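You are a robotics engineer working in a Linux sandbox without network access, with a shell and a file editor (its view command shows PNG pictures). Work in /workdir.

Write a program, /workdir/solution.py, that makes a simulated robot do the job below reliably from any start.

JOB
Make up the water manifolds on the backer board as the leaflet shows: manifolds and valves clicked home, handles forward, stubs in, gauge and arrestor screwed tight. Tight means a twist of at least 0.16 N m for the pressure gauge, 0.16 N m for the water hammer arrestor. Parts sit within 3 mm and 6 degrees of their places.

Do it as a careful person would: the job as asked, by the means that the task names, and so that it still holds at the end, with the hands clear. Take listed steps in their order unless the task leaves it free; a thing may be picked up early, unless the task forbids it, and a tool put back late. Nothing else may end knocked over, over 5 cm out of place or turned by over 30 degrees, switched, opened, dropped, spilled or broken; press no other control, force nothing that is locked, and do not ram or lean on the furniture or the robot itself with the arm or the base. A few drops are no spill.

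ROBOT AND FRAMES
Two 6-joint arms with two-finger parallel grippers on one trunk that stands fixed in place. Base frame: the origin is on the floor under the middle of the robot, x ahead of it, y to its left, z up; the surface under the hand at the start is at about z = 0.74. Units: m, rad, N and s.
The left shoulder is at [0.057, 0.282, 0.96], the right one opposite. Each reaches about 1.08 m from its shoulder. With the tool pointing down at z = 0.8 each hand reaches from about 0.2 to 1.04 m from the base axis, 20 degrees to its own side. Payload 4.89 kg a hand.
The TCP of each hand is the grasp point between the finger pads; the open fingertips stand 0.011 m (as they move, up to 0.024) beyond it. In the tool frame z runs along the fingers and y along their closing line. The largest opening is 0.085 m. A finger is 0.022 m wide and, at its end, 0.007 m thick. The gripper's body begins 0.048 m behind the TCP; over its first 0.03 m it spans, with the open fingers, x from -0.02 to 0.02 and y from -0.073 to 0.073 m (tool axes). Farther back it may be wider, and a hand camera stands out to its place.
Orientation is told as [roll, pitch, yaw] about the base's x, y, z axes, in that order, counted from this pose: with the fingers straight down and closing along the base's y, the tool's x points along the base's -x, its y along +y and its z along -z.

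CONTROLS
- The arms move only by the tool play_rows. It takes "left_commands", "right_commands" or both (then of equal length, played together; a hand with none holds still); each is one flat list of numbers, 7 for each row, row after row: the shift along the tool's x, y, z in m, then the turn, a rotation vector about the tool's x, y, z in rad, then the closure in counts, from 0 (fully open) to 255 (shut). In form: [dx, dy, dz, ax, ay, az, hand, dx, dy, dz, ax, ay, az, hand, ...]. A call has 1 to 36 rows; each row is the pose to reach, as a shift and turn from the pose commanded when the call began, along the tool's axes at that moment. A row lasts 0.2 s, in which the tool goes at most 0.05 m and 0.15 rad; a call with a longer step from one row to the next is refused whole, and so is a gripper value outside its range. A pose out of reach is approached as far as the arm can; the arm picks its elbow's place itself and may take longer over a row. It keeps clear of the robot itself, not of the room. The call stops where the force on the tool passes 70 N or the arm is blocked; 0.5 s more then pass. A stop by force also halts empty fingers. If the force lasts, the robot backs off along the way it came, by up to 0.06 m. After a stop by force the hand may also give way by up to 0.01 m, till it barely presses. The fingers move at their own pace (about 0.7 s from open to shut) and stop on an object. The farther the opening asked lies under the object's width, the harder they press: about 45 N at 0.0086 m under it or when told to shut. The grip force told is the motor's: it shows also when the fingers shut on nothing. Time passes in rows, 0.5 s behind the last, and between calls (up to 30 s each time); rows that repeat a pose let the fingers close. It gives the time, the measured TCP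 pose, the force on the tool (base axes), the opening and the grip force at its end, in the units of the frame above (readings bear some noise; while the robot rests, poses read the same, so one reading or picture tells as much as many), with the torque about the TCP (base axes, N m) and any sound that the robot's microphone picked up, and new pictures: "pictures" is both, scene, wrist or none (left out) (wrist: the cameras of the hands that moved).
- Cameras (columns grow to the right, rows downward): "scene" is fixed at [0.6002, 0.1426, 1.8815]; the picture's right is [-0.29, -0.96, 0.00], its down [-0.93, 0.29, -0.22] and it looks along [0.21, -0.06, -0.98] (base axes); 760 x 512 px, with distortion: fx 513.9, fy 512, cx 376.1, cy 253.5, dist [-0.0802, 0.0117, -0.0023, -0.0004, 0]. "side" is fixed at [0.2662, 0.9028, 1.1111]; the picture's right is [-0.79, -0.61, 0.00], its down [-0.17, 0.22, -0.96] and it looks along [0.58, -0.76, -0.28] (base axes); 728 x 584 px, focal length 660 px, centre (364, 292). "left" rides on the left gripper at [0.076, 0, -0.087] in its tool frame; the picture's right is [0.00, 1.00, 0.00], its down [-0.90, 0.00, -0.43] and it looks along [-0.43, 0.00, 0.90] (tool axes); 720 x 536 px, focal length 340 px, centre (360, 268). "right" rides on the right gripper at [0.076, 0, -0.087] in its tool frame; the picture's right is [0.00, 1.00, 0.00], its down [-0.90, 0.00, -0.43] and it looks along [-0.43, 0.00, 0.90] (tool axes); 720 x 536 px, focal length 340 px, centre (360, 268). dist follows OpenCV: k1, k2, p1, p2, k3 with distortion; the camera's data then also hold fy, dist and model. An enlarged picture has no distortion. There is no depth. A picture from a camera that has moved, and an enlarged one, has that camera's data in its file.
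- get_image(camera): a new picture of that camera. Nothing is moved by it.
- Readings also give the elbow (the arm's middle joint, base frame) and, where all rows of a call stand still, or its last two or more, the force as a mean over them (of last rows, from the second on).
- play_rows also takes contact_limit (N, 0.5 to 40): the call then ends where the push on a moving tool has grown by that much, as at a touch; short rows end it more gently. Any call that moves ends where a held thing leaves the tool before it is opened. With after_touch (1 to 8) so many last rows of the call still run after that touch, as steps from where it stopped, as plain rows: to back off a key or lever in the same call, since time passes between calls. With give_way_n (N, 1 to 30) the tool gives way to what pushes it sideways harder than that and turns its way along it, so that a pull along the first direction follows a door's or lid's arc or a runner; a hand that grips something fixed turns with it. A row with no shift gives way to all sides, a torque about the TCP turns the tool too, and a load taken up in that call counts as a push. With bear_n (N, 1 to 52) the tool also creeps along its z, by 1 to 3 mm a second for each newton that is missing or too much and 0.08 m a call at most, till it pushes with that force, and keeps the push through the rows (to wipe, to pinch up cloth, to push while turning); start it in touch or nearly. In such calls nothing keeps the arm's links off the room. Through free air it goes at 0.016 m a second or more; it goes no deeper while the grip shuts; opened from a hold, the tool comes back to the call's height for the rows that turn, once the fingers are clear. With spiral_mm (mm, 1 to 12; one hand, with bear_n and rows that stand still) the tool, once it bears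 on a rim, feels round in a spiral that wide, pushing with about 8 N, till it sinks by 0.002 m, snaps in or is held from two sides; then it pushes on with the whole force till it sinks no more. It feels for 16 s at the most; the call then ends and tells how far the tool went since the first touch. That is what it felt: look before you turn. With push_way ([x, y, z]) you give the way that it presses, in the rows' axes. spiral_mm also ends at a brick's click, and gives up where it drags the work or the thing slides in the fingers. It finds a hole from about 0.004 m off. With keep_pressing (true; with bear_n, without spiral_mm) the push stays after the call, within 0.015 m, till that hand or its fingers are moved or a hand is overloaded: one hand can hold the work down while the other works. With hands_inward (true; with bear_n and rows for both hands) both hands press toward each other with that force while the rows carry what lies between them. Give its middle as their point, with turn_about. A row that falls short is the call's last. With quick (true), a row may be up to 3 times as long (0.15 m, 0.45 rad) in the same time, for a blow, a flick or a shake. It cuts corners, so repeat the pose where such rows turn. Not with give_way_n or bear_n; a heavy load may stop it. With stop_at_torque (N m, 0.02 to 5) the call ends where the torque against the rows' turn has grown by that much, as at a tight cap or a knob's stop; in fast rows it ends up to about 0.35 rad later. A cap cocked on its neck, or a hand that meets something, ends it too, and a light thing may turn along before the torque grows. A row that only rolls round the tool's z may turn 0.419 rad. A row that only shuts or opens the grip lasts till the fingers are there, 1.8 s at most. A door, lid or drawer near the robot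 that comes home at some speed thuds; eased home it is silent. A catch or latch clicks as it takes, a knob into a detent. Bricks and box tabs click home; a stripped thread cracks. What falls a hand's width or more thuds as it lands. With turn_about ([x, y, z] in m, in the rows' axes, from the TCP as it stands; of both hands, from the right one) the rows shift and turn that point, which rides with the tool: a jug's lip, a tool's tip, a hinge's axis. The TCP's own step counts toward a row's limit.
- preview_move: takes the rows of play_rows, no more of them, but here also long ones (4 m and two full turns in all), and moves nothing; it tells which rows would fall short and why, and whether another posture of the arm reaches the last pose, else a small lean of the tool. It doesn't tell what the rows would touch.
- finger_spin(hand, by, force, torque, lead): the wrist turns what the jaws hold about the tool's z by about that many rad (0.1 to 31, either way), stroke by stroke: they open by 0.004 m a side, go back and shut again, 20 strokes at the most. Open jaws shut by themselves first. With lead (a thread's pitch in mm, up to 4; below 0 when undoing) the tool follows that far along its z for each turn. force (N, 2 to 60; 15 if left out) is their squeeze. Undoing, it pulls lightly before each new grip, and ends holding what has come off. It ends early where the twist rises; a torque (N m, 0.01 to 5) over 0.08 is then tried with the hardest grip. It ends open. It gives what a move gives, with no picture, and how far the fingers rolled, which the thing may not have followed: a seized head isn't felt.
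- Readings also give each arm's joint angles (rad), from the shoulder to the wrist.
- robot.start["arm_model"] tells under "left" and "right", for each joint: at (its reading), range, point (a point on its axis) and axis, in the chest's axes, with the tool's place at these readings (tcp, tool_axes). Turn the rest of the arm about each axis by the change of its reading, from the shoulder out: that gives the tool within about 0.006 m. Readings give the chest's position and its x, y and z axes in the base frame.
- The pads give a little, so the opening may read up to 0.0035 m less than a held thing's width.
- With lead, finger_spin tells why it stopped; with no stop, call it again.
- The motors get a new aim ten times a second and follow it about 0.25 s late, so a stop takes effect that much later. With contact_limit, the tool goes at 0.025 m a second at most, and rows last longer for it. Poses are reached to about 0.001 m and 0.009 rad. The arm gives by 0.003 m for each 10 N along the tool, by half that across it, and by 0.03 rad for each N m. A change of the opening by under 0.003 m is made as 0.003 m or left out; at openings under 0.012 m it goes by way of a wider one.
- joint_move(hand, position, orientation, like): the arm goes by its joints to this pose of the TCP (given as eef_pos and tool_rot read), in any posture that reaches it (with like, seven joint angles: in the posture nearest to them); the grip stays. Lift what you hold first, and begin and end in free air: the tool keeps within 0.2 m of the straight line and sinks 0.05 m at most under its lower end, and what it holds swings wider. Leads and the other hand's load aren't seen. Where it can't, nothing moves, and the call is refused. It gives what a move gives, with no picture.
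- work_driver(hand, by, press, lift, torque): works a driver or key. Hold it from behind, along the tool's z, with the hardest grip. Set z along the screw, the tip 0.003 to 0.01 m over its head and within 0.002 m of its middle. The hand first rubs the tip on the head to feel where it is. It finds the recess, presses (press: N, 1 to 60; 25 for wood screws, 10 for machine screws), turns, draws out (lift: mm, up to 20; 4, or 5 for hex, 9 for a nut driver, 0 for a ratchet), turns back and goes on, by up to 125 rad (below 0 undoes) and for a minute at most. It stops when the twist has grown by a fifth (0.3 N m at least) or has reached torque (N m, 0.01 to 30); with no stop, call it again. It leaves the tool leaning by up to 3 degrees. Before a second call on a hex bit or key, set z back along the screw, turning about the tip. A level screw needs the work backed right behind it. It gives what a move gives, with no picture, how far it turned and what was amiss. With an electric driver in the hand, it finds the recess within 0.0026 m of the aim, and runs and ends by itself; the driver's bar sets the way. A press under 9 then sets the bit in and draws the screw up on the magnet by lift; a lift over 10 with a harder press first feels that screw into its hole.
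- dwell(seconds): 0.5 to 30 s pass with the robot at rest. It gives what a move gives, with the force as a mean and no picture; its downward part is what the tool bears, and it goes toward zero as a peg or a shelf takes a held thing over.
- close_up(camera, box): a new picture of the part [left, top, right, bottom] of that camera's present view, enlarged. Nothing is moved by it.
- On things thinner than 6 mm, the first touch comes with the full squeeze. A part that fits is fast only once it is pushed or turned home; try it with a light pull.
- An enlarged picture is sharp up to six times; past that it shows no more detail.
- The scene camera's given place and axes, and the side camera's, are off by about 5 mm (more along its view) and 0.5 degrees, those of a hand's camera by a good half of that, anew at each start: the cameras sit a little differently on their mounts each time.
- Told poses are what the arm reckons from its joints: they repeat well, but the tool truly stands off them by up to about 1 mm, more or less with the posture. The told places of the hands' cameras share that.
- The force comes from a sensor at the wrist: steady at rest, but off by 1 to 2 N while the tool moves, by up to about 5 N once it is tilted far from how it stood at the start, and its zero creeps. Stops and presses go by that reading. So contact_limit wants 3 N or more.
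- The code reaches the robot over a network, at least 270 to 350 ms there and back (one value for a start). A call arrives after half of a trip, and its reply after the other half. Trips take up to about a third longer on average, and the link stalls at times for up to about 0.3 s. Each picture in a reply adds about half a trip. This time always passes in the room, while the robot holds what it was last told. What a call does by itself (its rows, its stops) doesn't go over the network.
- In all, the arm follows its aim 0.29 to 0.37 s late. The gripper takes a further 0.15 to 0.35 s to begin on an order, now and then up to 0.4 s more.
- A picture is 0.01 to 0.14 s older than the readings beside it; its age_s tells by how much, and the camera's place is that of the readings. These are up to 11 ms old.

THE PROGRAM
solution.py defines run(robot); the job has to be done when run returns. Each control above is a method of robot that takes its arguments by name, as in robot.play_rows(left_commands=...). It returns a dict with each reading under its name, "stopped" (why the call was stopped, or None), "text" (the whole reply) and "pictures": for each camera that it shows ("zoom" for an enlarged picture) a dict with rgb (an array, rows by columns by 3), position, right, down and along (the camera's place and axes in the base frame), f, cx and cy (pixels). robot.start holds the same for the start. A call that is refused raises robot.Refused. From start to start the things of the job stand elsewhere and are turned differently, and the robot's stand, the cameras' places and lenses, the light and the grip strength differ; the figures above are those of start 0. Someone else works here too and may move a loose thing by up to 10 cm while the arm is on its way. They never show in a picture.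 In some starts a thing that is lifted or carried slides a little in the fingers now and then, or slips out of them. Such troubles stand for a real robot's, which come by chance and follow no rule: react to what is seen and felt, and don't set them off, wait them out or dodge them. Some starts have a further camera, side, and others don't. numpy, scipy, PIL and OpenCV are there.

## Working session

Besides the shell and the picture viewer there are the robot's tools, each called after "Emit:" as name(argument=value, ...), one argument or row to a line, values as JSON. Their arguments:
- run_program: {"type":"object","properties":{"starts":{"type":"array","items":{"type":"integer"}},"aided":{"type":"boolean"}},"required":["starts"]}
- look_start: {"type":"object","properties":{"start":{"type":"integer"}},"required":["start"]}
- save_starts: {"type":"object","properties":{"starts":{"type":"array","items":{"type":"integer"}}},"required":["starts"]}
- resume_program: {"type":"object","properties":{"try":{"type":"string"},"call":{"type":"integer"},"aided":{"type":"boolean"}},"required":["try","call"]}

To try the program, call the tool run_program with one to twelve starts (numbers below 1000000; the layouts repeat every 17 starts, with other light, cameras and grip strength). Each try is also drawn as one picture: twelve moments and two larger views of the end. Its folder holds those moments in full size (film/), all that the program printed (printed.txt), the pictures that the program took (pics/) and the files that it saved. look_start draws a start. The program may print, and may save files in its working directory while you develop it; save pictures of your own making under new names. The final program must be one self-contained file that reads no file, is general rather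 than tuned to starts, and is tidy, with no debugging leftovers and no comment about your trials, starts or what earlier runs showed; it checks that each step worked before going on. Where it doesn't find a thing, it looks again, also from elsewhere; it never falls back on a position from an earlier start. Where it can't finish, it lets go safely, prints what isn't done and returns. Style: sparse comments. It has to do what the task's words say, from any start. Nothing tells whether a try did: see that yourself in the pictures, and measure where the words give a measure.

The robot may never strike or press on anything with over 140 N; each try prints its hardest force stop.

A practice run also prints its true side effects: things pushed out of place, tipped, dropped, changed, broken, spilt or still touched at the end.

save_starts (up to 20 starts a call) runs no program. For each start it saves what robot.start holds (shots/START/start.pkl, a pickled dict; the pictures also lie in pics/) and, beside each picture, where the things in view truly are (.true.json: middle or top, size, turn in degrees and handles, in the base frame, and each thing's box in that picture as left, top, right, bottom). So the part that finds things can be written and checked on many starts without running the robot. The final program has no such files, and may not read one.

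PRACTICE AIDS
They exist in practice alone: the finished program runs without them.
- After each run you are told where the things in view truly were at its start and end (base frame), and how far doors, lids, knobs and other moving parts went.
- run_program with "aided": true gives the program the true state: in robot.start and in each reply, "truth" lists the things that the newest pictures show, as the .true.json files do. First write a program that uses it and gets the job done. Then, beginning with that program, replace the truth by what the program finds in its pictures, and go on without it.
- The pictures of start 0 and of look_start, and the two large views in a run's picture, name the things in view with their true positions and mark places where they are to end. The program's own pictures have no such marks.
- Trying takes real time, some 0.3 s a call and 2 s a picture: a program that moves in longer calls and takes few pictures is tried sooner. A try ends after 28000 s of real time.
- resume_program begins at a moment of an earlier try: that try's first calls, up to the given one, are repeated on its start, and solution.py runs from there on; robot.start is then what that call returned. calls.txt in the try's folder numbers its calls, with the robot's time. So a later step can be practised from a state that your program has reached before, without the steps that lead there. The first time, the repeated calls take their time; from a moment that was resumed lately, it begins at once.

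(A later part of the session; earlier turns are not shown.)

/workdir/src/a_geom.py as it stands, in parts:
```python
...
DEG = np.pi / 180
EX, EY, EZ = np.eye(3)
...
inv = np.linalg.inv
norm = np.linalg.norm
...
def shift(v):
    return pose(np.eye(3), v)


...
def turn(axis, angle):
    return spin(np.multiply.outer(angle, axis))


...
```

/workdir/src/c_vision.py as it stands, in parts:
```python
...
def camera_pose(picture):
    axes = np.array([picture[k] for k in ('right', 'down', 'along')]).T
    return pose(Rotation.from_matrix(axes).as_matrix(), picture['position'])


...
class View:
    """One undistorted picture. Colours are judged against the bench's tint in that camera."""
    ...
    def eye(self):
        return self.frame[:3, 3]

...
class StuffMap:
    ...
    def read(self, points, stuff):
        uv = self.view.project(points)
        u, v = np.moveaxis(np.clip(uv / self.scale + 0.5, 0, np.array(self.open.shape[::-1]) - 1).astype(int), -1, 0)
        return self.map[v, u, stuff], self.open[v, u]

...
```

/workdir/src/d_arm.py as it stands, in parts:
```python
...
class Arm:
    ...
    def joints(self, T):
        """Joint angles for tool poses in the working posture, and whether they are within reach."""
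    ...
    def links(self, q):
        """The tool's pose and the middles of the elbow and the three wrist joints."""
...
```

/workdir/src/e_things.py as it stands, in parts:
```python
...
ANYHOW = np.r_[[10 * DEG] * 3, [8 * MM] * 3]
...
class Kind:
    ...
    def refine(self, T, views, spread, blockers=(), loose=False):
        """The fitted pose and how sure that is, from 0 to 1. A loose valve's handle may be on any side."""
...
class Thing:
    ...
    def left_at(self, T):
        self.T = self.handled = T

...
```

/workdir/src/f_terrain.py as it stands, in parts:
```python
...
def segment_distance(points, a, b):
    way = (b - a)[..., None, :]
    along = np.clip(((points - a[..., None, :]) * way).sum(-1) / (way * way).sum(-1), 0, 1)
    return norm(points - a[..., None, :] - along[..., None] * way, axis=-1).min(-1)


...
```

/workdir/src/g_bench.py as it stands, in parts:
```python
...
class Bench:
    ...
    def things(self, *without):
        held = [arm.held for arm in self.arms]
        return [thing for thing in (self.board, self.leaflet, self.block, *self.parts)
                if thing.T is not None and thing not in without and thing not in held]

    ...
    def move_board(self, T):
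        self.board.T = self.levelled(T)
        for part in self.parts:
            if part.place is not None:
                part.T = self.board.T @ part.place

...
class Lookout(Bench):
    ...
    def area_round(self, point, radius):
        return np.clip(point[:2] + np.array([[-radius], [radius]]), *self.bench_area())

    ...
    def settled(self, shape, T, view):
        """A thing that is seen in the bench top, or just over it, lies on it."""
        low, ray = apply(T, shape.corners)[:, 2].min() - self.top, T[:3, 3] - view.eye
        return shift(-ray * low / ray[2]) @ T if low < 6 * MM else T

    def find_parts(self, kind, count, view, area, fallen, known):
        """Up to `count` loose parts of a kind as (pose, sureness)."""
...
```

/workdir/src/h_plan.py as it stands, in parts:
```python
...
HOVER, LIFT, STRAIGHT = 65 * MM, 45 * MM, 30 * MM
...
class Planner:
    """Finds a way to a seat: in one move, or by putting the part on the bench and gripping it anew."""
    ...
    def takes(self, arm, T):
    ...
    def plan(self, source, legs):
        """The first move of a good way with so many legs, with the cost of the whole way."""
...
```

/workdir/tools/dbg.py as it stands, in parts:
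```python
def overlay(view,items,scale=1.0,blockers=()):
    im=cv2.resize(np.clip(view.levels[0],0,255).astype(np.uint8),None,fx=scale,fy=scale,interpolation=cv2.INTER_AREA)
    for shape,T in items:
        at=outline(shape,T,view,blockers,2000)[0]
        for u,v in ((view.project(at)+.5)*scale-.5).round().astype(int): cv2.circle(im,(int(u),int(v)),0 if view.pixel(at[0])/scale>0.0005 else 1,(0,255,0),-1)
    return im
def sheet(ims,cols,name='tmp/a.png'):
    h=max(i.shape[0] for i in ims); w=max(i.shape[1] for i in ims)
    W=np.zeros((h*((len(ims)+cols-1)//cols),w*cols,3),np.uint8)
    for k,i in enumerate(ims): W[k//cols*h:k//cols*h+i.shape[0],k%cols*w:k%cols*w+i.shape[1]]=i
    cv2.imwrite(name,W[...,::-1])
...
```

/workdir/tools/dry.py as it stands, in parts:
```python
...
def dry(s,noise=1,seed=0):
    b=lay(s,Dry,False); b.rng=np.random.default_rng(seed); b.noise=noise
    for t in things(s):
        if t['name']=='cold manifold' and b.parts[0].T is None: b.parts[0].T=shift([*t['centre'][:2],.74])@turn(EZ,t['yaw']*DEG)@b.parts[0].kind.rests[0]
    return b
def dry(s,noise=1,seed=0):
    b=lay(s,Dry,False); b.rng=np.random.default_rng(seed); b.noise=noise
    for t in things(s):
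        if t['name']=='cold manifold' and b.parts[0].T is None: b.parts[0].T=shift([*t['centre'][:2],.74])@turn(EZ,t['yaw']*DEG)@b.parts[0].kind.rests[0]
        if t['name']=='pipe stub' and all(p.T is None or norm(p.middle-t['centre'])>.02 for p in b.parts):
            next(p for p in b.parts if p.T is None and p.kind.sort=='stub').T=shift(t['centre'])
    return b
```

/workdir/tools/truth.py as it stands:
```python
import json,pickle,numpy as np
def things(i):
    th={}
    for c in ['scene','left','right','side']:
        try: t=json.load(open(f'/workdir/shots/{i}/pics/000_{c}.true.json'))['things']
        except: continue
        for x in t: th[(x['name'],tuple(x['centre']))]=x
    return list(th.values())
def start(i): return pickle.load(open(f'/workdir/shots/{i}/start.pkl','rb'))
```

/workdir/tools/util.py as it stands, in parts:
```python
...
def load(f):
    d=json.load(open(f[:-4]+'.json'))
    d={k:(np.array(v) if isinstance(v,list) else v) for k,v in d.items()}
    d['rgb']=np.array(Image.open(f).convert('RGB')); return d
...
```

View /workdir/tmp/m.png

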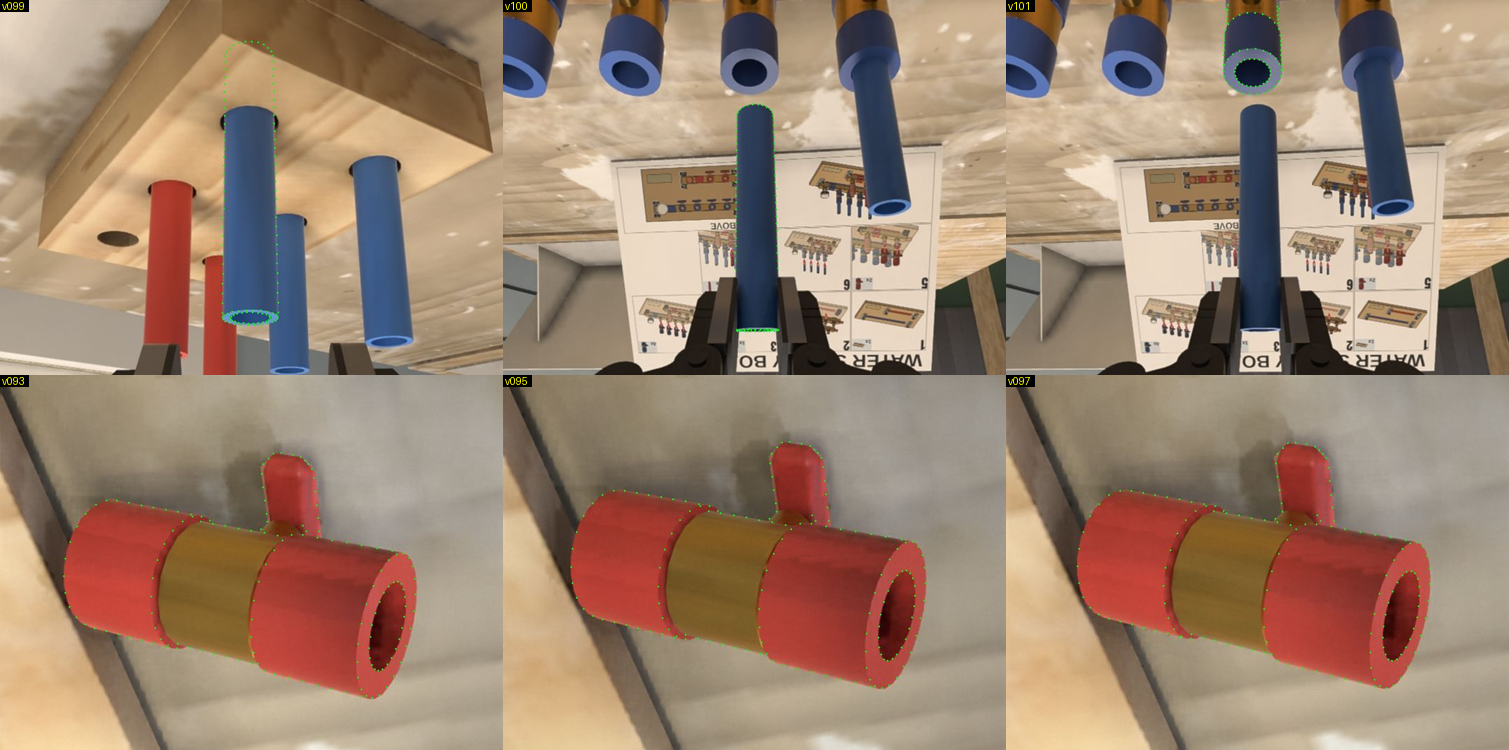

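View /workdir/runs/019_start20/film.png

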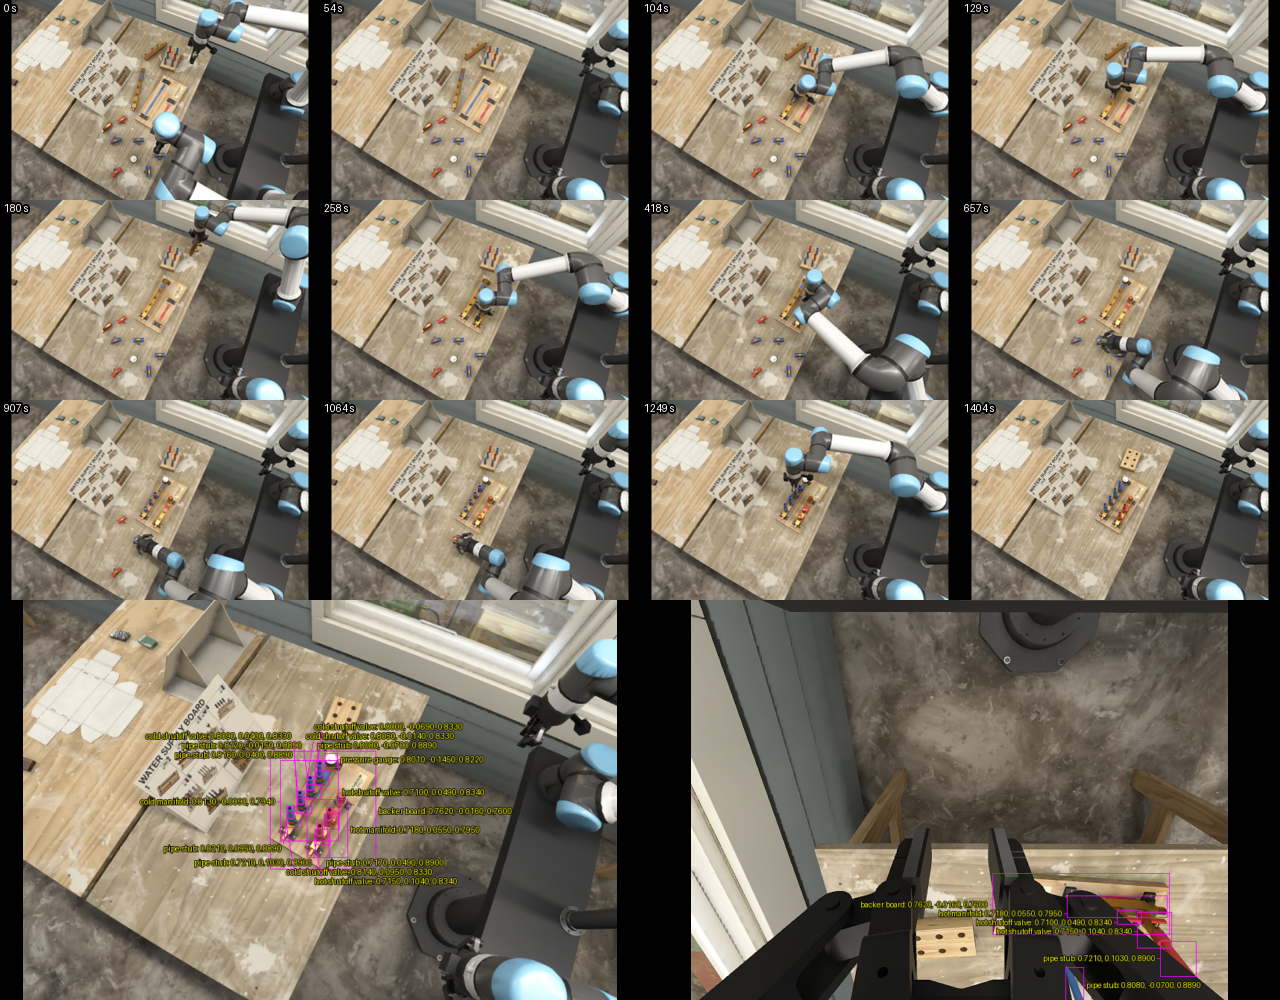

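```bash
cd /workdir && cat tools/env.py && cat tools/ed.py && cat tools/dry.py && cat tmp/t15.py && cat tmp/t21.py && ls runs/019_start20/pics | sed -n 195,230p | tr '\n' ' '
```

```text
import sys,pickle,time,glob; sys.path.insert(0,'/workdir/tools')
from truth import *
for f in sorted(glob.glob('/workdir/src/[a-j]_*.py'))+['/workdir/tools/dbg.py','/workdir/tools/fake.py']: exec(compile(open(f).read(),f,'exec'))
def log(*a,**k): pass
class F:
    def __init__(s,n):
        import glob; s.p=glob.glob(f'/workdir/src/{n}_*.py')[0] if len(n)==1 else '/workdir/'+n; s.s=open(s.p).read()
    def __call__(s,a,b):
        assert s.s.count(a)>=1,('missing',a); assert s.s.count(a)==1,('many',a); s.s=s.s.replace(a,b); open(s.p,'w').write(s.s); return s
    def cut(s,a,b,new):
        i=s.s.index(a); j=s.s.index(b,i+1) if b else len(s.s); s.s=s.s[:i]+new+s.s[j:]; open(s.p,'w').write(s.s); return s
exec(open('/workdir/tools/env.py').read())
class Dry(Fitter):
    """perfect senses"""
    verbose=False
    def survey(s,lost=()):
        for a in s.arms: s.park(a)
        if 'left' not in s.tints:
            for arm in s.arms:
                for heading, tilt in np.array([(0, 20), (70, -10), (0, -20), (-70, 10), (-140, -15)]) * DEG:
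                    s.go_and_look(arm, s.board.middle + 0.05 * arm.side * EY, 0.3, heading, tilt)
                s.tints[arm.name]=1
    def sight(s,arm,part): part.seen_at(part.T)
    def look_in_hand(s,arm,also=()):
        n=s.rng.normal(size=6)*[.005,.03,.005,.001,.0002,.001]*s.noise
        if not getattr(arm,'looked',False): arm.in_hand=shift(n[3:])@spin(n[:3])@arm.in_hand; arm.looked=True
    def locate_seat(s,seat,view): return s.board.T@seat.place
    def take(s,part,move):
        s.robot.block=move.width; move.arm.looked=False; r=Fitter.take(s,part,move); return r
    def enter(s,arm,seat):
        goal=s.board.T@seat.place; s.look_in_hand(arm)
        for h in (16,7): s.aim(arm,goal,ENGAGED[seat.kind.sort]+h*MM)
        arm.glide(s.aimed(arm,goal,0)); return goal,arm.force
    def click_in(s,*a): return True
    def screw_down(s,*a): return True
    def inspect(s,arm,seat): return seat.part.T,0,0
def creep(s,offset,limit=4): s.glide(shift(offset+6*MM*EZ)@s.tool)
Arm.creep=creep
_pr=Replay.play_rows
def pr(s,**kw):
    out=_pr(s,**kw)
    for h in('left','right'):
        if h+'_commands' in kw: out[h+'_width']=s.state[h+'_width']=max(out[h+'_width'],getattr(s,'block',0))
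    out['stopped']=None; return out
Replay.play_rows=pr
def dry(s,noise=1,seed=0):
    b=lay(s,Dry,False); b.rng=np.random.default_rng(seed); b.noise=noise
    for t in things(s):
        if t['name']=='cold manifold' and b.parts[0].T is None: b.parts[0].T=shift([*t['centre'][:2],.74])@turn(EZ,t['yaw']*DEG)@b.parts[0].kind.rests[0]
    return b
def dry(s,noise=1,seed=0):
    b=lay(s,Dry,False); b.rng=np.random.default_rng(seed); b.noise=noise
    for t in things(s):
        if t['name']=='cold manifold' and b.parts[0].T is None: b.parts[0].T=shift([*t['centre'][:2],.74])@turn(EZ,t['yaw']*DEG)@b.parts[0].kind.rests[0]
        if t['name']=='pipe stub' and all(p.T is None or norm(p.middle-t['centre'])>.02 for p in b.parts):
            next(p for p in b.parts if p.T is None and p.kind.sort=='stub').T=shift(t['centre'])
    return b
exec(open('tools/dry.py').read())
def log(*a,**k):
    global out
    if a[0]=='move': out+=f" {a[1].split()[-1][:3]}{a[2][0].upper()}{a[3]:.1f}"+('!' if isinstance(a[-1],str) else '')
    if a[0]=='SETBACK': out+=f' <<{a[1]}>>'
for s in map(int,sys.argv[1:]):
    out=''; t=time.time(); b=dry(s); b.work(); b.finish()
    print(s,f'{time.time()-t:.0f}s',f'{b.robot.t:.0f}',sum(not x.done for x in b.seats),out[:600],flush=True)
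exec(open('tools/dry.py').read())
np.set_printoptions(precision=2,suppress=True,linewidth=200)
def log(*a,**k):
    global out
    if a[0]=='move': out+=f" {a[1].split()[-1][:3]}{a[2][0].upper()}{a[3]:.1f}"+('!' if isinstance(a[-1],str) else '')
    if a[0]=='SETBACK': out+=f' <<{str(a[1])[:40]}>>'
seed=int(sys.argv[1]); rng=np.random.default_rng(seed)
for case in sys.argv[2:]:
  for rep in range(6):
    s=int(rng.integers(17)); b=dry(s); b.tints={'left':1}
    k={'m':1,'a':2,'g':3,'v':6,'s':13}[case[0]]
    for seat,part in zip(b.seats[:k],b.parts): seat.part=part; part.place=seat.place; seat.done=True
    b.move_board(b.board.T); part=b.parts[k]; kind=part.kind
    R={'d':DOWN,'l':LYING@turn(EZ,rng.uniform(0,1.5)),'t':turn(EY,62*DEG)}[case[1]]
    while True:
        part.left_at(shift([rng.uniform(b.front+.05,.92),rng.uniform(-.45,.5),b.top])@turn(EZ,rng.uniform(0,7))@kind.rested(R)); part.seen_at(part.T)
        ter=b.terrain(part)
        if ter.height(ter.fine,apply(part.T,part.shape.skin)).max()<b.top+.01: break
    b.seats=b.seats[:k+1]; out=f'{case} {s} {part.middle}'; t=time.time(); b.work()
    print('OK  ' if b.seats[k].done else 'FAIL',f'{time.time()-t:.0f}s',out[:230],flush=True)
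500_zoom.json 500_zoom.png 504_zoom.json 504_zoom.png 511_zoom.json 511_zoom.png 513_zoom.json 513_zoom.png 524_zoom.json 524_zoom.png 527_zoom.json 527_zoom.png 535_zoom.json 535_zoom.png 537_zoom.json 537_zoom.png 546_zoom.json 546_zoom.png 548_zoom.json 548_zoom.png 555_zoom.json 555_zoom.png 557_zoom.json 557_zoom.png 566_zoom.json 566_zoom.png 569_zoom.json 569_zoom.png 576_zoom.json 576_zoom.png 578_zoom.json 578_zoom.png 588_zoom.json 588_zoom.png 590_zoom.json 590_zoom.png 
```

```bash
cd /workdir && python - <<'P'
import pickle,glob,numpy as np
s=pickle.load(open(sorted(glob.glob('shots/*/start.pkl'))[0],'rb'))
np.set_printoptions(precision=4,suppress=True)
m=s['arm_model']['left']
for k,v in m.items(): print(k,np.array(v))
print(s.keys())
P
grep -n "SEATED\|host\|SETBACK" runs/019_start20/printed.txt | tail -22 | cut -c1-150
```

```text
at [0.0229 0.0143 0.     1.8654 1.8806 1.5699 0.0222]
range [[-2.9671  2.9671]
 [-1.6581  1.9548]
 [ 0.      0.    ]
 [ 0.0349  2.8623]
 [-1.1519  4.7648]
 [-2.9671  2.9671]
 [-3.0543  3.0543]]
point [[0.06   0.42   0.    ]
 [0.0568 0.282  0.    ]
 [0.0568 0.282  0.    ]
 [0.0659 0.4129 0.425 ]
 [0.4393 0.4043 0.3058]
 [0.4364 0.2773 0.3058]
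 [0.5364 0.275  0.2059]]
axis [[ 0.      0.     -1.    ]
 [ 0.0229  0.9997  0.    ]
 [ 0.      0.      0.    ]
 [ 0.0229  0.9997  0.    ]
 [-0.0229 -0.9997  0.    ]
 [ 0.9997 -0.0229  0.001 ]
 [-0.0009  0.0009  1.    ]]
slides [False False False False False False False]
tcp [0.5366 0.2748 0.0638]
tool_axes [[-1.      0.0008 -0.0009]
 [ 0.0008  1.     -0.0009]
 [ 0.0009 -0.0009 -1.    ]]
dict_keys(['stopped', 'text', 'time_s', 'left_eef_pos', 'left_tool_rot', 'left_wrist_force', 'left_ft_torque', 'left_width', 'left_grip_force', 'left_joint angles', 'left_elbow', 'right_eef_pos', 'right_tool_rot', 'right_wrist_force', 'right_ft_torque', 'right_width', 'right_grip_force', 'right_joint angles', 'right_elbow', 'chest position', 'chest axes', 'pictures', 'arm_model'])
187:1043 SEATED hot valve 0.8847 [-0.13 -0.02  0.41] [0.12 0.29 0.12] [83]
198:1096 host hot manifold 0.8454 [-0.13  0.57 -0.16] [-0.   -0.02  0.73] [89]
200:1098 host hot manifold 0.7989 [ 0.22  0.05 -0.03] [-0.03 -0.02 -0.03] [91]
206:1123 SEATED hot valve 0.8997 [ 0.29 -0.27  0.47] [ 0.04 -0.32 -0.08] [92]
211:1150 host cold valve 0.7923 [-0.33  0.06  0.01] [ 0.    0.01 -0.03] [95]
213:1153 host cold valve 0.8033 [-0.12  0.03  0.1 ] [-0.01  0.01 -0.02] [97]
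216:1174 SEATED cold stub 0.9959 [ 1.07  0.71 -1.13] [ 0.38 -0.89 -0.  ] [98]
226:1200 host cold valve 0.8083 [ 1.21 -1.03  0.14] [ 0.01 -0.   -0.08] [101]
229:1202 host cold valve 0.8667 [ 1.22 -1.08  0.14] [ 0.01  0.01 -0.04] [103]
242:1224 SEATED cold stub 0.9768 [ 2.73 -0.33 -0.27] [ 0.22 -0.98 -0.  ] [104]
255:1249 host cold valve 0.813 [-0.4   0.08  0.01] [ 0.    0.   -0.02] [107]
258:1251 host cold valve 0.805 [-0.58  0.51  0.03] [-0.    0.   -0.03] [109]
269:1270 SEATED cold stub 0.9859 [ 0.36 -0.32 -0.59] [ 0.28 -0.2   0.  ] [110]
281:1289 host cold valve 0.8286 [-0.56 -0.44 -0.  ] [0.   0.01 0.01] [113]
284:1291 host cold valve 0.8448 [-0.22 -0.25  0.07] [-0.01  0.02  0.01] [115]
295:1310 SEATED cold stub 0.9912 [ 1.33  0.69 -1.27] [ 0.21 -1.07 -0.  ] [116]
307:1333 host hot valve 0.9562 [-0.17  1.05  0.16] [-0.01  0.01  0.12] [119]
310:1335 host hot valve 0.9439 [-0.1   0.88  0.24] [-0.01  0.02  0.12] [121]
322:1356 SEATED hot stub 0.9947 [-0.21  0.13  0.26] [ 0.43 -0.69 -0.  ] [122]
334:1377 host hot valve 0.8928 [-0.43  0.72  0.23] [-0.02  0.01  0.02] [125]
337:1380 host hot valve 0.913 [-0.27  0.65  0.19] [-0.02  0.01  0.  ] [127]
348:1399 SEATED hot stub 0.9947 [1.49 0.92 0.14] [ 0.41 -0.67 -0.  ] [128]
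```

```bash
cd /workdir && cat tools/fake.py | head -80; cat > tmp/u1.py <<'P'
exec(open('tools/dry.py').read())
import json
np.set_printoptions(precision=3,suppress=True,linewidth=200)
b=dry(3); arm=b.arms[0]
j=json.load(open('runs/019_start20/pics/453_zoom.json')); print(j.keys())
cam=camera_pose({k:np.array(v) for k,v in j.items() if k in('right','down','along','position')})
tool=cam@inv(arm.told_camera)@shift(HOVER*EZ)
print(tool)
q,ok=arm.joints(tool); print(q,ok); L=arm.links(q)[1]; print(np.array(L))
print(b.board.T[:3,3],[ (b.board.T@s.place)[:3,3] for s in b.seats[2:4]])
P
python tmp/u1.py
```

```text
import pickle
class Replay:
    """serves recorded close-ups; kinematic arms"""
    class Refused(Exception): pass
    def __init__(s,start,pics=()):
        s.start=start; s.pics=list(pics); s.state={k:v for k,v in start.items() if k not in('pictures','arm_model')}; s.t=0
    def close_up(s,camera,box): return {'pictures':{'zoom':s.pics.pop(0)}}
    def play_rows(s,**kw):
        for h in('left','right'):
            if h+'_commands' in kw:
                rows=np.array(kw[h+'_commands']).reshape(-1,7); assert len(rows)<=36
                D=shift(rows[:,:3])@spin(rows[:,3:6]); st=inv(np.concatenate([np.eye(4)[None],D[:-1]]))@D
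                assert norm(st[:,:3,3],axis=1).max()<.05 and norm(rotvec(st),axis=1).max()<.15
                T=pose(Rotation.from_euler('xyz',s.state[h+'_tool_rot']).as_matrix(),s.state[h+'_eef_pos'])@DOWN@D[-1]
                s.state[h+'_eef_pos']=T[:3,3]; s.state[h+'_tool_rot']=Rotation.from_matrix((T@DOWN)[:3,:3]).as_euler('xyz')
                s.state[h+'_width']=.085*(1-rows[-1,6]/255); s.t+=.2*len(rows)+.9
        return dict(s.state)
RUNS={0:'004',12:'004',13:'004',8:'006',3:'006',5:'006'}
def tiles(s):
    run=RUNS.get(s,'016')
    L=pickle.load(open(f'/workdir/runs/{run}_start{s}/log.pkl','rb'))
    return [l[3] for l in L if l[0]=='tile'] if run=='004' else [p[1] for p in L['pics']]
def lay(s,cls=None,pics=True):
    b=(cls or Fitter)(Replay(start(s),tiles(s) if pics else ())); L=pickle.load(open(f'/workdir/tmp/lay{s}.pkl','rb'))
    for t,T in zip((b.board,b.leaflet,b.block,*b.parts),L): t.T=T
    b.front,b.right,b.left=L[-1]; return bTraceback (most recent call last):
  File "/workdir/tmp/u1.py", line 5, in <module>
    j=json.load(open('runs/019_start20/pics/453_zoom.json')); print(j.keys())
                ~~~~^^^^^^^^^^^^^^^^^^^^^^^^^^^^^^^^^^^^^^^
FileNotFoundError: [Errno 2] No such file or directory: 'runs/019_start20/pics/453_zoom.json'
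```

```bash
cd /workdir && ls runs/019_start20/pics | tr '\n' ' ' | cut -c1-3000
```

```text
000_left.json 000_left.png 000_right.json 000_right.png 000_scene.json 000_scene.png 000_side.json 000_side.png 004_zoom.json 004_zoom.png 005_zoom.json 005_zoom.png 006_zoom.json 006_zoom.png 007_zoom.json 007_zoom.png 008_zoom.json 008_zoom.png 009_zoom.json 009_zoom.png 010_zoom.json 010_zoom.png 011_zoom.json 011_zoom.png 012_zoom.json 012_zoom.png 016_zoom.json 016_zoom.png 018_zoom.json 018_zoom.png 021_zoom.json 021_zoom.png 023_zoom.json 023_zoom.png 026_zoom.json 026_zoom.png 030_zoom.json 030_zoom.png 033_zoom.json 033_zoom.png 035_zoom.json 035_zoom.png 038_zoom.json 038_zoom.png 040_zoom.json 040_zoom.png 043_zoom.json 043_zoom.png 052_zoom.json 052_zoom.png 054_zoom.json 054_zoom.png 071_zoom.json 071_zoom.png 090_zoom.json 090_zoom.png 093_zoom.json 093_zoom.png 103_zoom.json 103_zoom.png 110_zoom.json 110_zoom.png 112_zoom.json 112_zoom.png 121_zoom.json 121_zoom.png 127_zoom.json 127_zoom.png 130_zoom.json 130_zoom.png 138_zoom.json 138_zoom.png 140_zoom.json 140_zoom.png 153_zoom.json 153_zoom.png 156_zoom.json 156_zoom.png 164_zoom.json 164_zoom.png 171_zoom.json 171_zoom.png 173_zoom.json 173_zoom.png 181_zoom.json 181_zoom.png 183_zoom.json 183_zoom.png 197_zoom.json 197_zoom.png 199_zoom.json 199_zoom.png 207_zoom.json 207_zoom.png 213_zoom.json 213_zoom.png 216_zoom.json 216_zoom.png 224_zoom.json 224_zoom.png 226_zoom.json 226_zoom.png 239_zoom.json 239_zoom.png 242_zoom.json 242_zoom.png 250_zoom.json 250_zoom.png 256_zoom.json 256_zoom.png 258_zoom.json 258_zoom.png 265_zoom.json 265_zoom.png 267_zoom.json 267_zoom.png 280_zoom.json 280_zoom.png 282_zoom.json 282_zoom.png 290_zoom.json 290_zoom.png 296_zoom.json 296_zoom.png 298_zoom.json 298_zoom.png 305_zoom.json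 305_zoom.png 308_zoom.json 308_zoom.png 321_zoom.json 321_zoom.png 323_zoom.json 323_zoom.png 331_zoom.json 331_zoom.png 337_zoom.json 337_zoom.png 339_zoom.json 339_zoom.png 346_zoom.json 346_zoom.png 348_zoom.json 348_zoom.png 361_zoom.json 361_zoom.png 363_zoom.json 363_zoom.png 370_zoom.json 370_zoom.png 377_zoom.json 377_zoom.png 379_zoom.json 379_zoom.png 386_zoom.json 386_zoom.png 388_zoom.json 388_zoom.png 400_zoom.json 400_zoom.png 402_zoom.json 402_zoom.png 409_zoom.json 409_zoom.png 415_zoom.json 415_zoom.png 417_zoom.json 417_zoom.png 425_zoom.json 425_zoom.png 427_zoom.json 427_zoom.png 438_zoom.json 438_zoom.png 440_zoom.json 440_zoom.png 448_zoom.json 448_zoom.png 454_zoom.json 454_zoom.png 456_zoom.json 456_zoom.png 463_zoom.json 463_zoom.png 465_zoom.json 465_zoom.png 478_zoom.json 478_zoom.png 481_zoom.json 481_zoom.png 488_zoom.json 488_zoom.png 490_zoom.json 490_zoom.png 500_zoom.json 500_zoom.png 504_zoom.json 504_zoom.png 511_zoom.json 511_zoom.png 513_zoom.json 513_zoom.png 524_zoom.json 524_zoom.png 527_zoom.json 527_zoom.png 535_zoom.json 535_zoom.png 537_zoom.json 537_zoom.png 546_zoom.json 546_zoom.png 548_zoom.json 548_zoom.png 555_zoom.json 555_zoom.png 557_zoom.json 557_zoom.png 566_zoom.json 566_zoom.png 569_zoom.json 569_zoom.png
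```

```bash
cd /workdir && for n in 448 454 456; do cat runs/019_start20/pics/${n}_zoom.json | tr -d ' \n' | cut -c1-300; echo; done; cat > tmp/u1.py <<'P'
exec(open('tools/dry.py').read())
import json
np.set_printoptions(precision=3,suppress=True,linewidth=200)
b=dry(3); arm=b.arms[0]
j=json.load(open('runs/019_start20/pics/448_zoom.json')); print(j.keys())
cam=camera_pose({k:np.array(v) for k,v in j.items() if k in('right','down','along','position')})
tool=cam@inv(arm.told_camera)@shift(HOVER*EZ)
print(tool)
q,ok=arm.joints(tool); print(q,ok); L=arm.links(q)[1]; print(np.array(L))
print(b.board.T[:3,3],[ (b.board.T@s.place)[:3,3] for s in b.seats[2:4]])
top=(b.board.T@b.seats[2].place)[:3,3]+.084*EZ
print(segment_distance(top[None],L[0],L[1]),segment_distance(top[None],L[1],L[2]))
P
python tmp/u1.py
```

```text
{"position":[0.6662,0.281,0.8104],"right":[-0.0,1.0,-0.0007],"down":[0.0729,0.0007,0.9973],"along":[0.9973,0.0,-0.073],"f":660.6,"cx":313.4,"cy":252.5,"age_s":0.031}

{"position":[0.6104,0.2511,0.8145],"right":[-0.1555,0.9878,-0.0075],"down":[0.0769,0.0197,0.9968],"along":[0.9849,0.1544,-0.079],"f":1018.6,"cx":313.6,"cy":416.2,"age_s":0.018}

{"position":[0.7681,0.3518,0.9598],"right":[0.9255,0.3788,-0.0033],"down":[0.3433,-0.8346,0.4309],"along":[0.1605,-0.4,-0.9024],"f":1199.6,"cx":390.0,"cy":352.6,"age_s":0.043}

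dict_keys(['position', 'right', 'down', 'along', 'f', 'cx', 'cy', 'age_s'])
[[-0.495 -0.001  0.869  0.837]
 [-0.002  1.    -0.001  0.281]
 [-0.869 -0.002 -0.495  0.801]
 [ 0.     0.     0.     1.   ]]
[0.009 0.996 1.721 3.769 1.578 0.007] True
[[0.417 0.417 1.191]
 [0.578 0.416 0.834]
 [0.577 0.282 0.834]
 [0.627 0.281 0.921]]
[ 0.764 -0.016  0.74 ] [array([ 0.713, -0.027,  0.801]), array([ 0.803, -0.145,  0.801])]
0.4653192196135448 0.3408531274808445
```

```bash
cd /workdir && cat > tmp/u1.py <<'P'
exec(open('tools/dry.py').read())
import json
np.set_printoptions(precision=3,suppress=True,linewidth=200)
b=dry(3); arm=b.arms[0]
fs=sorted(glob.glob('runs/019_start20/pics/*_zoom.json'))
for f in fs[-30:]:
    j=json.load(open(f))
    cam=camera_pose({k:np.array(v) for k,v in j.items() if k in('right','down','along','position')})
    tool=cam@inv(arm.told_camera)@shift(HOVER*EZ)
    if norm(tool[:2,3]-[.818,-.295])<.03:
        print(f,tool)
        q,ok=arm.joints(tool); print(q,ok); L=arm.links(q)[1]; print(np.array(L))
        top=(b.board.T@b.seats[2].place)[:3,3]+.084*EZ
        print(top,segment_distance(top[None],L[0],L[1]),segment_distance(top[None],L[1],L[2]))
        for s in b.seats[8:10]:
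            top=(b.board.T@s.place)[:3,3]+.032*EZ
            print(top,segment_distance(top[None],L[0],L[1]),segment_distance(top[None],L[1],L[2]))
P
python tmp/u1.py
```

```text
runs/019_start20/pics/504_zoom.json [[-0.459  0.763  0.456  0.811]
 [ 0.547  0.646 -0.532 -0.286]
 [-0.7    0.005 -0.714  0.839]
 [ 0.     0.     0.     1.   ]]
[ 0.577  1.299  0.612  2.667  1.372 -0.214] True
[[ 0.403  0.197  1.074]
 [ 0.713 -0.005  0.943]
 [ 0.64  -0.117  0.943]
 [ 0.701 -0.157  1.012]]
[ 0.713 -0.027  0.885] 0.062142442292286916 0.05929529977470821
[0.723 0.103 0.865] 0.13158177495273624 0.1332617797247996
[0.719 0.048 0.865] 0.09437383958053747 0.09437383958053747
```

```bash
cd /workdir && cat tools/dbg.py; cat tools/util.py | head -30; cat > tmp/u2.py <<'P'
exec(open('tools/dry.py').read())
import json
np.set_printoptions(precision=3,suppress=True,linewidth=200)
fs=sorted(glob.glob('runs/019_start26/pics/*_zoom.json'))
for f in fs[-75:]:
    j=json.load(open(f)); print(f[-13:],j['position'],j['f'])
P
python tmp/u2.py | grep -v "1.8[0-9]*\]" | head -30
```

```text
def overlay(view,items,scale=1.0,blockers=()):
    im=cv2.resize(np.clip(view.levels[0],0,255).astype(np.uint8),None,fx=scale,fy=scale,interpolation=cv2.INTER_AREA)
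    for shape,T in items:
        at=outline(shape,T,view,blockers,2000)[0]
        for u,v in ((view.project(at)+.5)*scale-.5).round().astype(int): cv2.circle(im,(int(u),int(v)),0 if view.pixel(at[0])/scale>0.0005 else 1,(0,255,0),-1)
    return im
def sheet(ims,cols,name='tmp/a.png'):
    h=max(i.shape[0] for i in ims); w=max(i.shape[1] for i in ims)
    W=np.zeros((h*((len(ims)+cols-1)//cols),w*cols,3),np.uint8)
    for k,i in enumerate(ims): W[k//cols*h:k//cols*h+i.shape[0],k%cols*w:k%cols*w+i.shape[1]]=i
    cv2.imwrite(name,W[...,::-1])
np.set_printoptions(precision=2,suppress=True,linewidth=160)
import json, numpy as np, cv2
from PIL import Image
def load(f):
    d=json.load(open(f[:-4]+'.json'))
    d={k:(np.array(v) if isinstance(v,list) else v) for k,v in d.items()}
    d['rgb']=np.array(Image.open(f).convert('RGB')); return d
def ray(p,u,v): 
    return p['right']*(u-p['cx'])/p['f']+p['down']*(v-p['cy'])/p['f']+p['along']
def onz(p,u,v,z):
    r=ray(p,u,v); return p['position']+r*(z-p['position'][2])/r[2]
def onplane(p,u,v,P,n):
    r=ray(p,u,v); return p['position']+r*((np.array(P)-p['position'])@n)/(r@n)
386_zoom.json [0.8153, 0.4452, 0.9453] 1330.9
388_zoom.json [0.7672, 0.2779, 0.9601] 1269.1
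395_zoom.json [0.6172, 0.0276, 1.0004] 827.5
397_zoom.json [0.6153, 0.0274, 0.9922] 835.9
408_zoom.json [0.6162, 0.027, 1.0192] 1054.0
410_zoom.json [0.7515, 0.2884, 0.8617] 1302.4
412_zoom.json [0.7361, 0.329, 0.9054] 1161.4
419_zoom.json [0.7315, 0.0433, 0.9534] 603.8
421_zoom.json [0.7322, 0.0383, 0.9549] 656.6
435_zoom.json [0.7451, 0.066, 0.9792] 999.7
437_zoom.json [0.6929, 0.1142, 0.9254] 924.3
452_zoom.json [0.6202, -0.029, 1.042] 1316.8
454_zoom.json [0.5432, 0.4652, 0.8625] 1302.4
462_zoom.json [0.6791, 0.3589, 0.9435] 968.1
468_zoom.json [0.7353, 0.3563, 0.9448] 1302.4
470_zoom.json [0.5542, 0.3313, 0.9599] 1293.2
490_zoom.json [0.5224, 0.3078, 0.9314] 1415.8
502_zoom.json [0.5234, 0.3083, 0.9319] 1424.0
514_zoom.json [0.523, 0.308, 0.9312] 1413.5
526_zoom.json [0.5636, -0.2042, 0.9909] 1466.6
534_zoom.json [0.5121, -0.0852, 1.0622] 860.1
536_zoom.json [0.5125, -0.0856, 1.0534] 871.6
545_zoom.json [0.5128, -0.0856, 1.0825] 1200.6
547_zoom.json [0.6059, -0.2706, 0.9912] 1458.7
554_zoom.json [0.519, -0.0485, 1.0622] 884.2
556_zoom.json [0.521, -0.0493, 1.0559] 890.6
566_zoom.json [0.5208, -0.0491, 1.0832] 1262.5
568_zoom.json [0.6188, -0.2228, 0.9921] 1470.4
575_zoom.json [0.5207, 0.0073, 1.0629] 880.8
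577_zoom.json [0.52, 0.007, 1.0562] 893.8
```

View /workdir/runs/019_start26/v094.jpg

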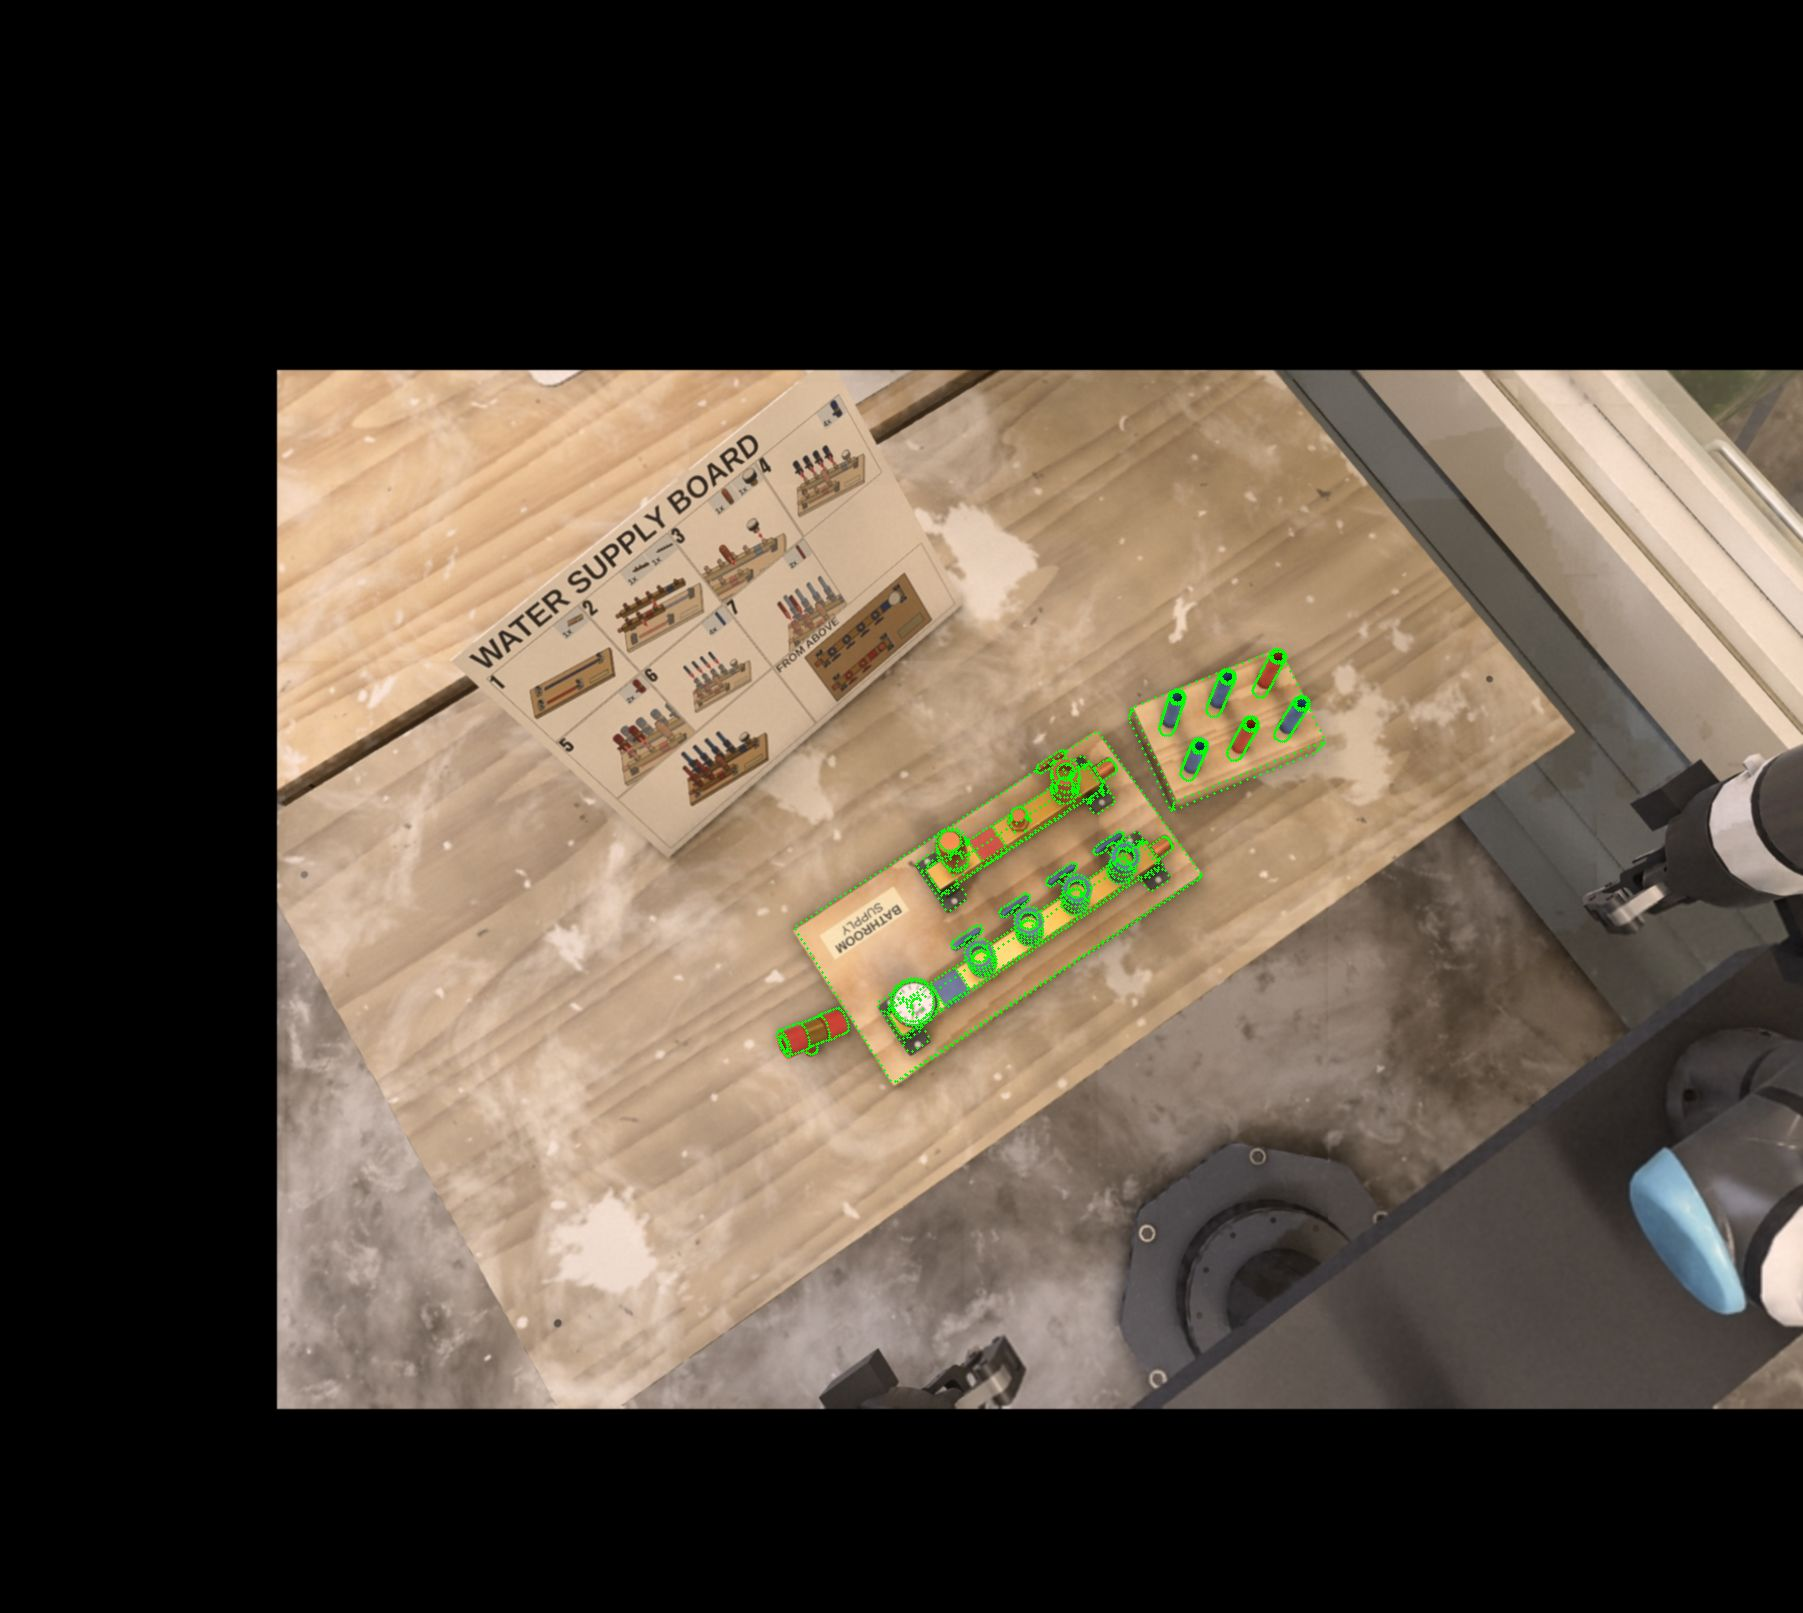

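```bash
cd /workdir && cat > tmp/u2.py <<'P'
exec(open('tools/dry.py').read())
from util import load
np.set_printoptions(precision=3,suppress=True,linewidth=200)
b=dry(9); b.tints={'left':1}
k=9
for seat,part in zip(b.seats[:k],b.parts): seat.part=part; part.place=seat.place; seat.done=True
b.move_board(b.board.T); part=b.parts[k]; kind=part.kind
p=load('runs/019_start26/pics/490_zoom.png'); v=View(p,None,np.eye(4)); v.tint=np.median(p['rgb'].reshape(-1,3),axis=0)
f=b.find_parts(kind,1,v,b.area_round(np.array([.63,.278,0]),.04),True,b.things(part)); T,s=f[0]; print(T,s)
pickle.dump(T,open('tmp/fallen26.pkl','wb'))
for tw in kind.twins:
    part.left_at(T@tw)
    pl=Planner(b,part,b.board.T@b.seats[k].place)
    print('z',part.T[:3,2],[ (a.name,(pl.takes(a,part.T)<np.inf).sum()) for a in b.arms],[a.name for a in pl.finishers])
    for legs in (1,2,3):
        m=pl.plan(part.T,legs); print(legs,m and m.cost)
P
python tmp/u2.py
```

```text
[[ 0.586  0.473  0.658  0.636]
 [-0.318 -0.613  0.723  0.271]
 [ 0.745 -0.633 -0.209  0.76 ]
 [ 0.     0.     0.     1.   ]] 0.5174338006360945
z [ 0.658  0.723 -0.209] [('left', np.int64(97)), ('right', np.int64(1))] ['left', 'right']
1 None
2 5.984089995396844
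3 7.530180562561707
z [-0.658 -0.723  0.209] [('left', np.int64(109)), ('right', np.int64(1))] ['left', 'right']
1 None
2 5.543180828074928
3 7.089271395239791
```

```bash
cd /workdir && grep calibrate runs/019_start26/printed.txt; cat > tmp/u2.py <<'P'
exec(open('tools/dry.py').read())
from util import load
np.set_printoptions(precision=3,suppress=True,linewidth=200)
b=dry(9); b.tints={'left':1}
k=9
for seat,part in zip(b.seats[:k],b.parts): seat.part=part; part.place=seat.place; seat.done=True
b.move_board(b.board.T); part=b.parts[k]; kind=part.kind
p=load('runs/019_start26/pics/490_zoom.png'); v=View(p,None,np.eye(4)); v.tint=np.median(p['rgb'].reshape(-1,3),axis=0)*1.15
best=None
for yaw in (70,90,110):
  for tilt in (-25,0,25):
    for roll in range(0,360,30):
        T0=shift([.63,.277,.764])@turn(EZ,yaw*DEG)@turn(EY,(90+tilt)*DEG)@turn(EZ,roll*DEG)
        T,s=kind.refine(T0,[v],ANYHOW)
        if best is None or s>best[1]: best=T,s
T,s=best; T=b.settled(kind.shape,T,v); print(T,s); sheet([overlay(v,[(kind.shape,T)])],1)
pickle.dump(T,open('tmp/fallen26.pkl','wb'))
for tw in kind.twins:
    part.left_at(T@tw)
    pl=Planner(b,part,b.board.T@b.seats[k].place)
    print('z',part.T[:3,2],[ (a.name,(pl.takes(a,part.T)<np.inf).sum()) for a in b.arms],[a.name for a in pl.finishers])
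    for legs in (1,2,3):
        m=pl.plan(part.T,legs); print(legs,m and m.cost)
P
python tmp/u2.py
```

```text
46 calibrate left [636.88  48.26 740.11] [ 1.89 -0.15  4.34] [ 0.02 -0.19  0.28] [0.88 0.88 0.91 0.89 0.88] 
72 calibrate right [636.68  48.75 739.96] [-1.02  0.72 -4.31] [-0.18  0.09  0.29] [0.88 0.9  0.85 0.84 0.87] 
[[-0.763 -0.636  0.114  0.63 ]
 [ 0.391 -0.313  0.866  0.275]
 [-0.515  0.705  0.487  0.769]
 [ 0.     0.     0.     1.   ]] 0.9596952722467689
z [0.114 0.866 0.487] [('left', np.int64(619)), ('right', np.int64(63))] ['left', 'right']
1 2.0485241685768316
2 3.4712908074746447
3 4.9722370079875695
z [-0.114 -0.866 -0.487] [('left', np.int64(469)), ('right', np.int64(43))] ['left', 'right']
1 None
2 None
3 10.82355703394661
```

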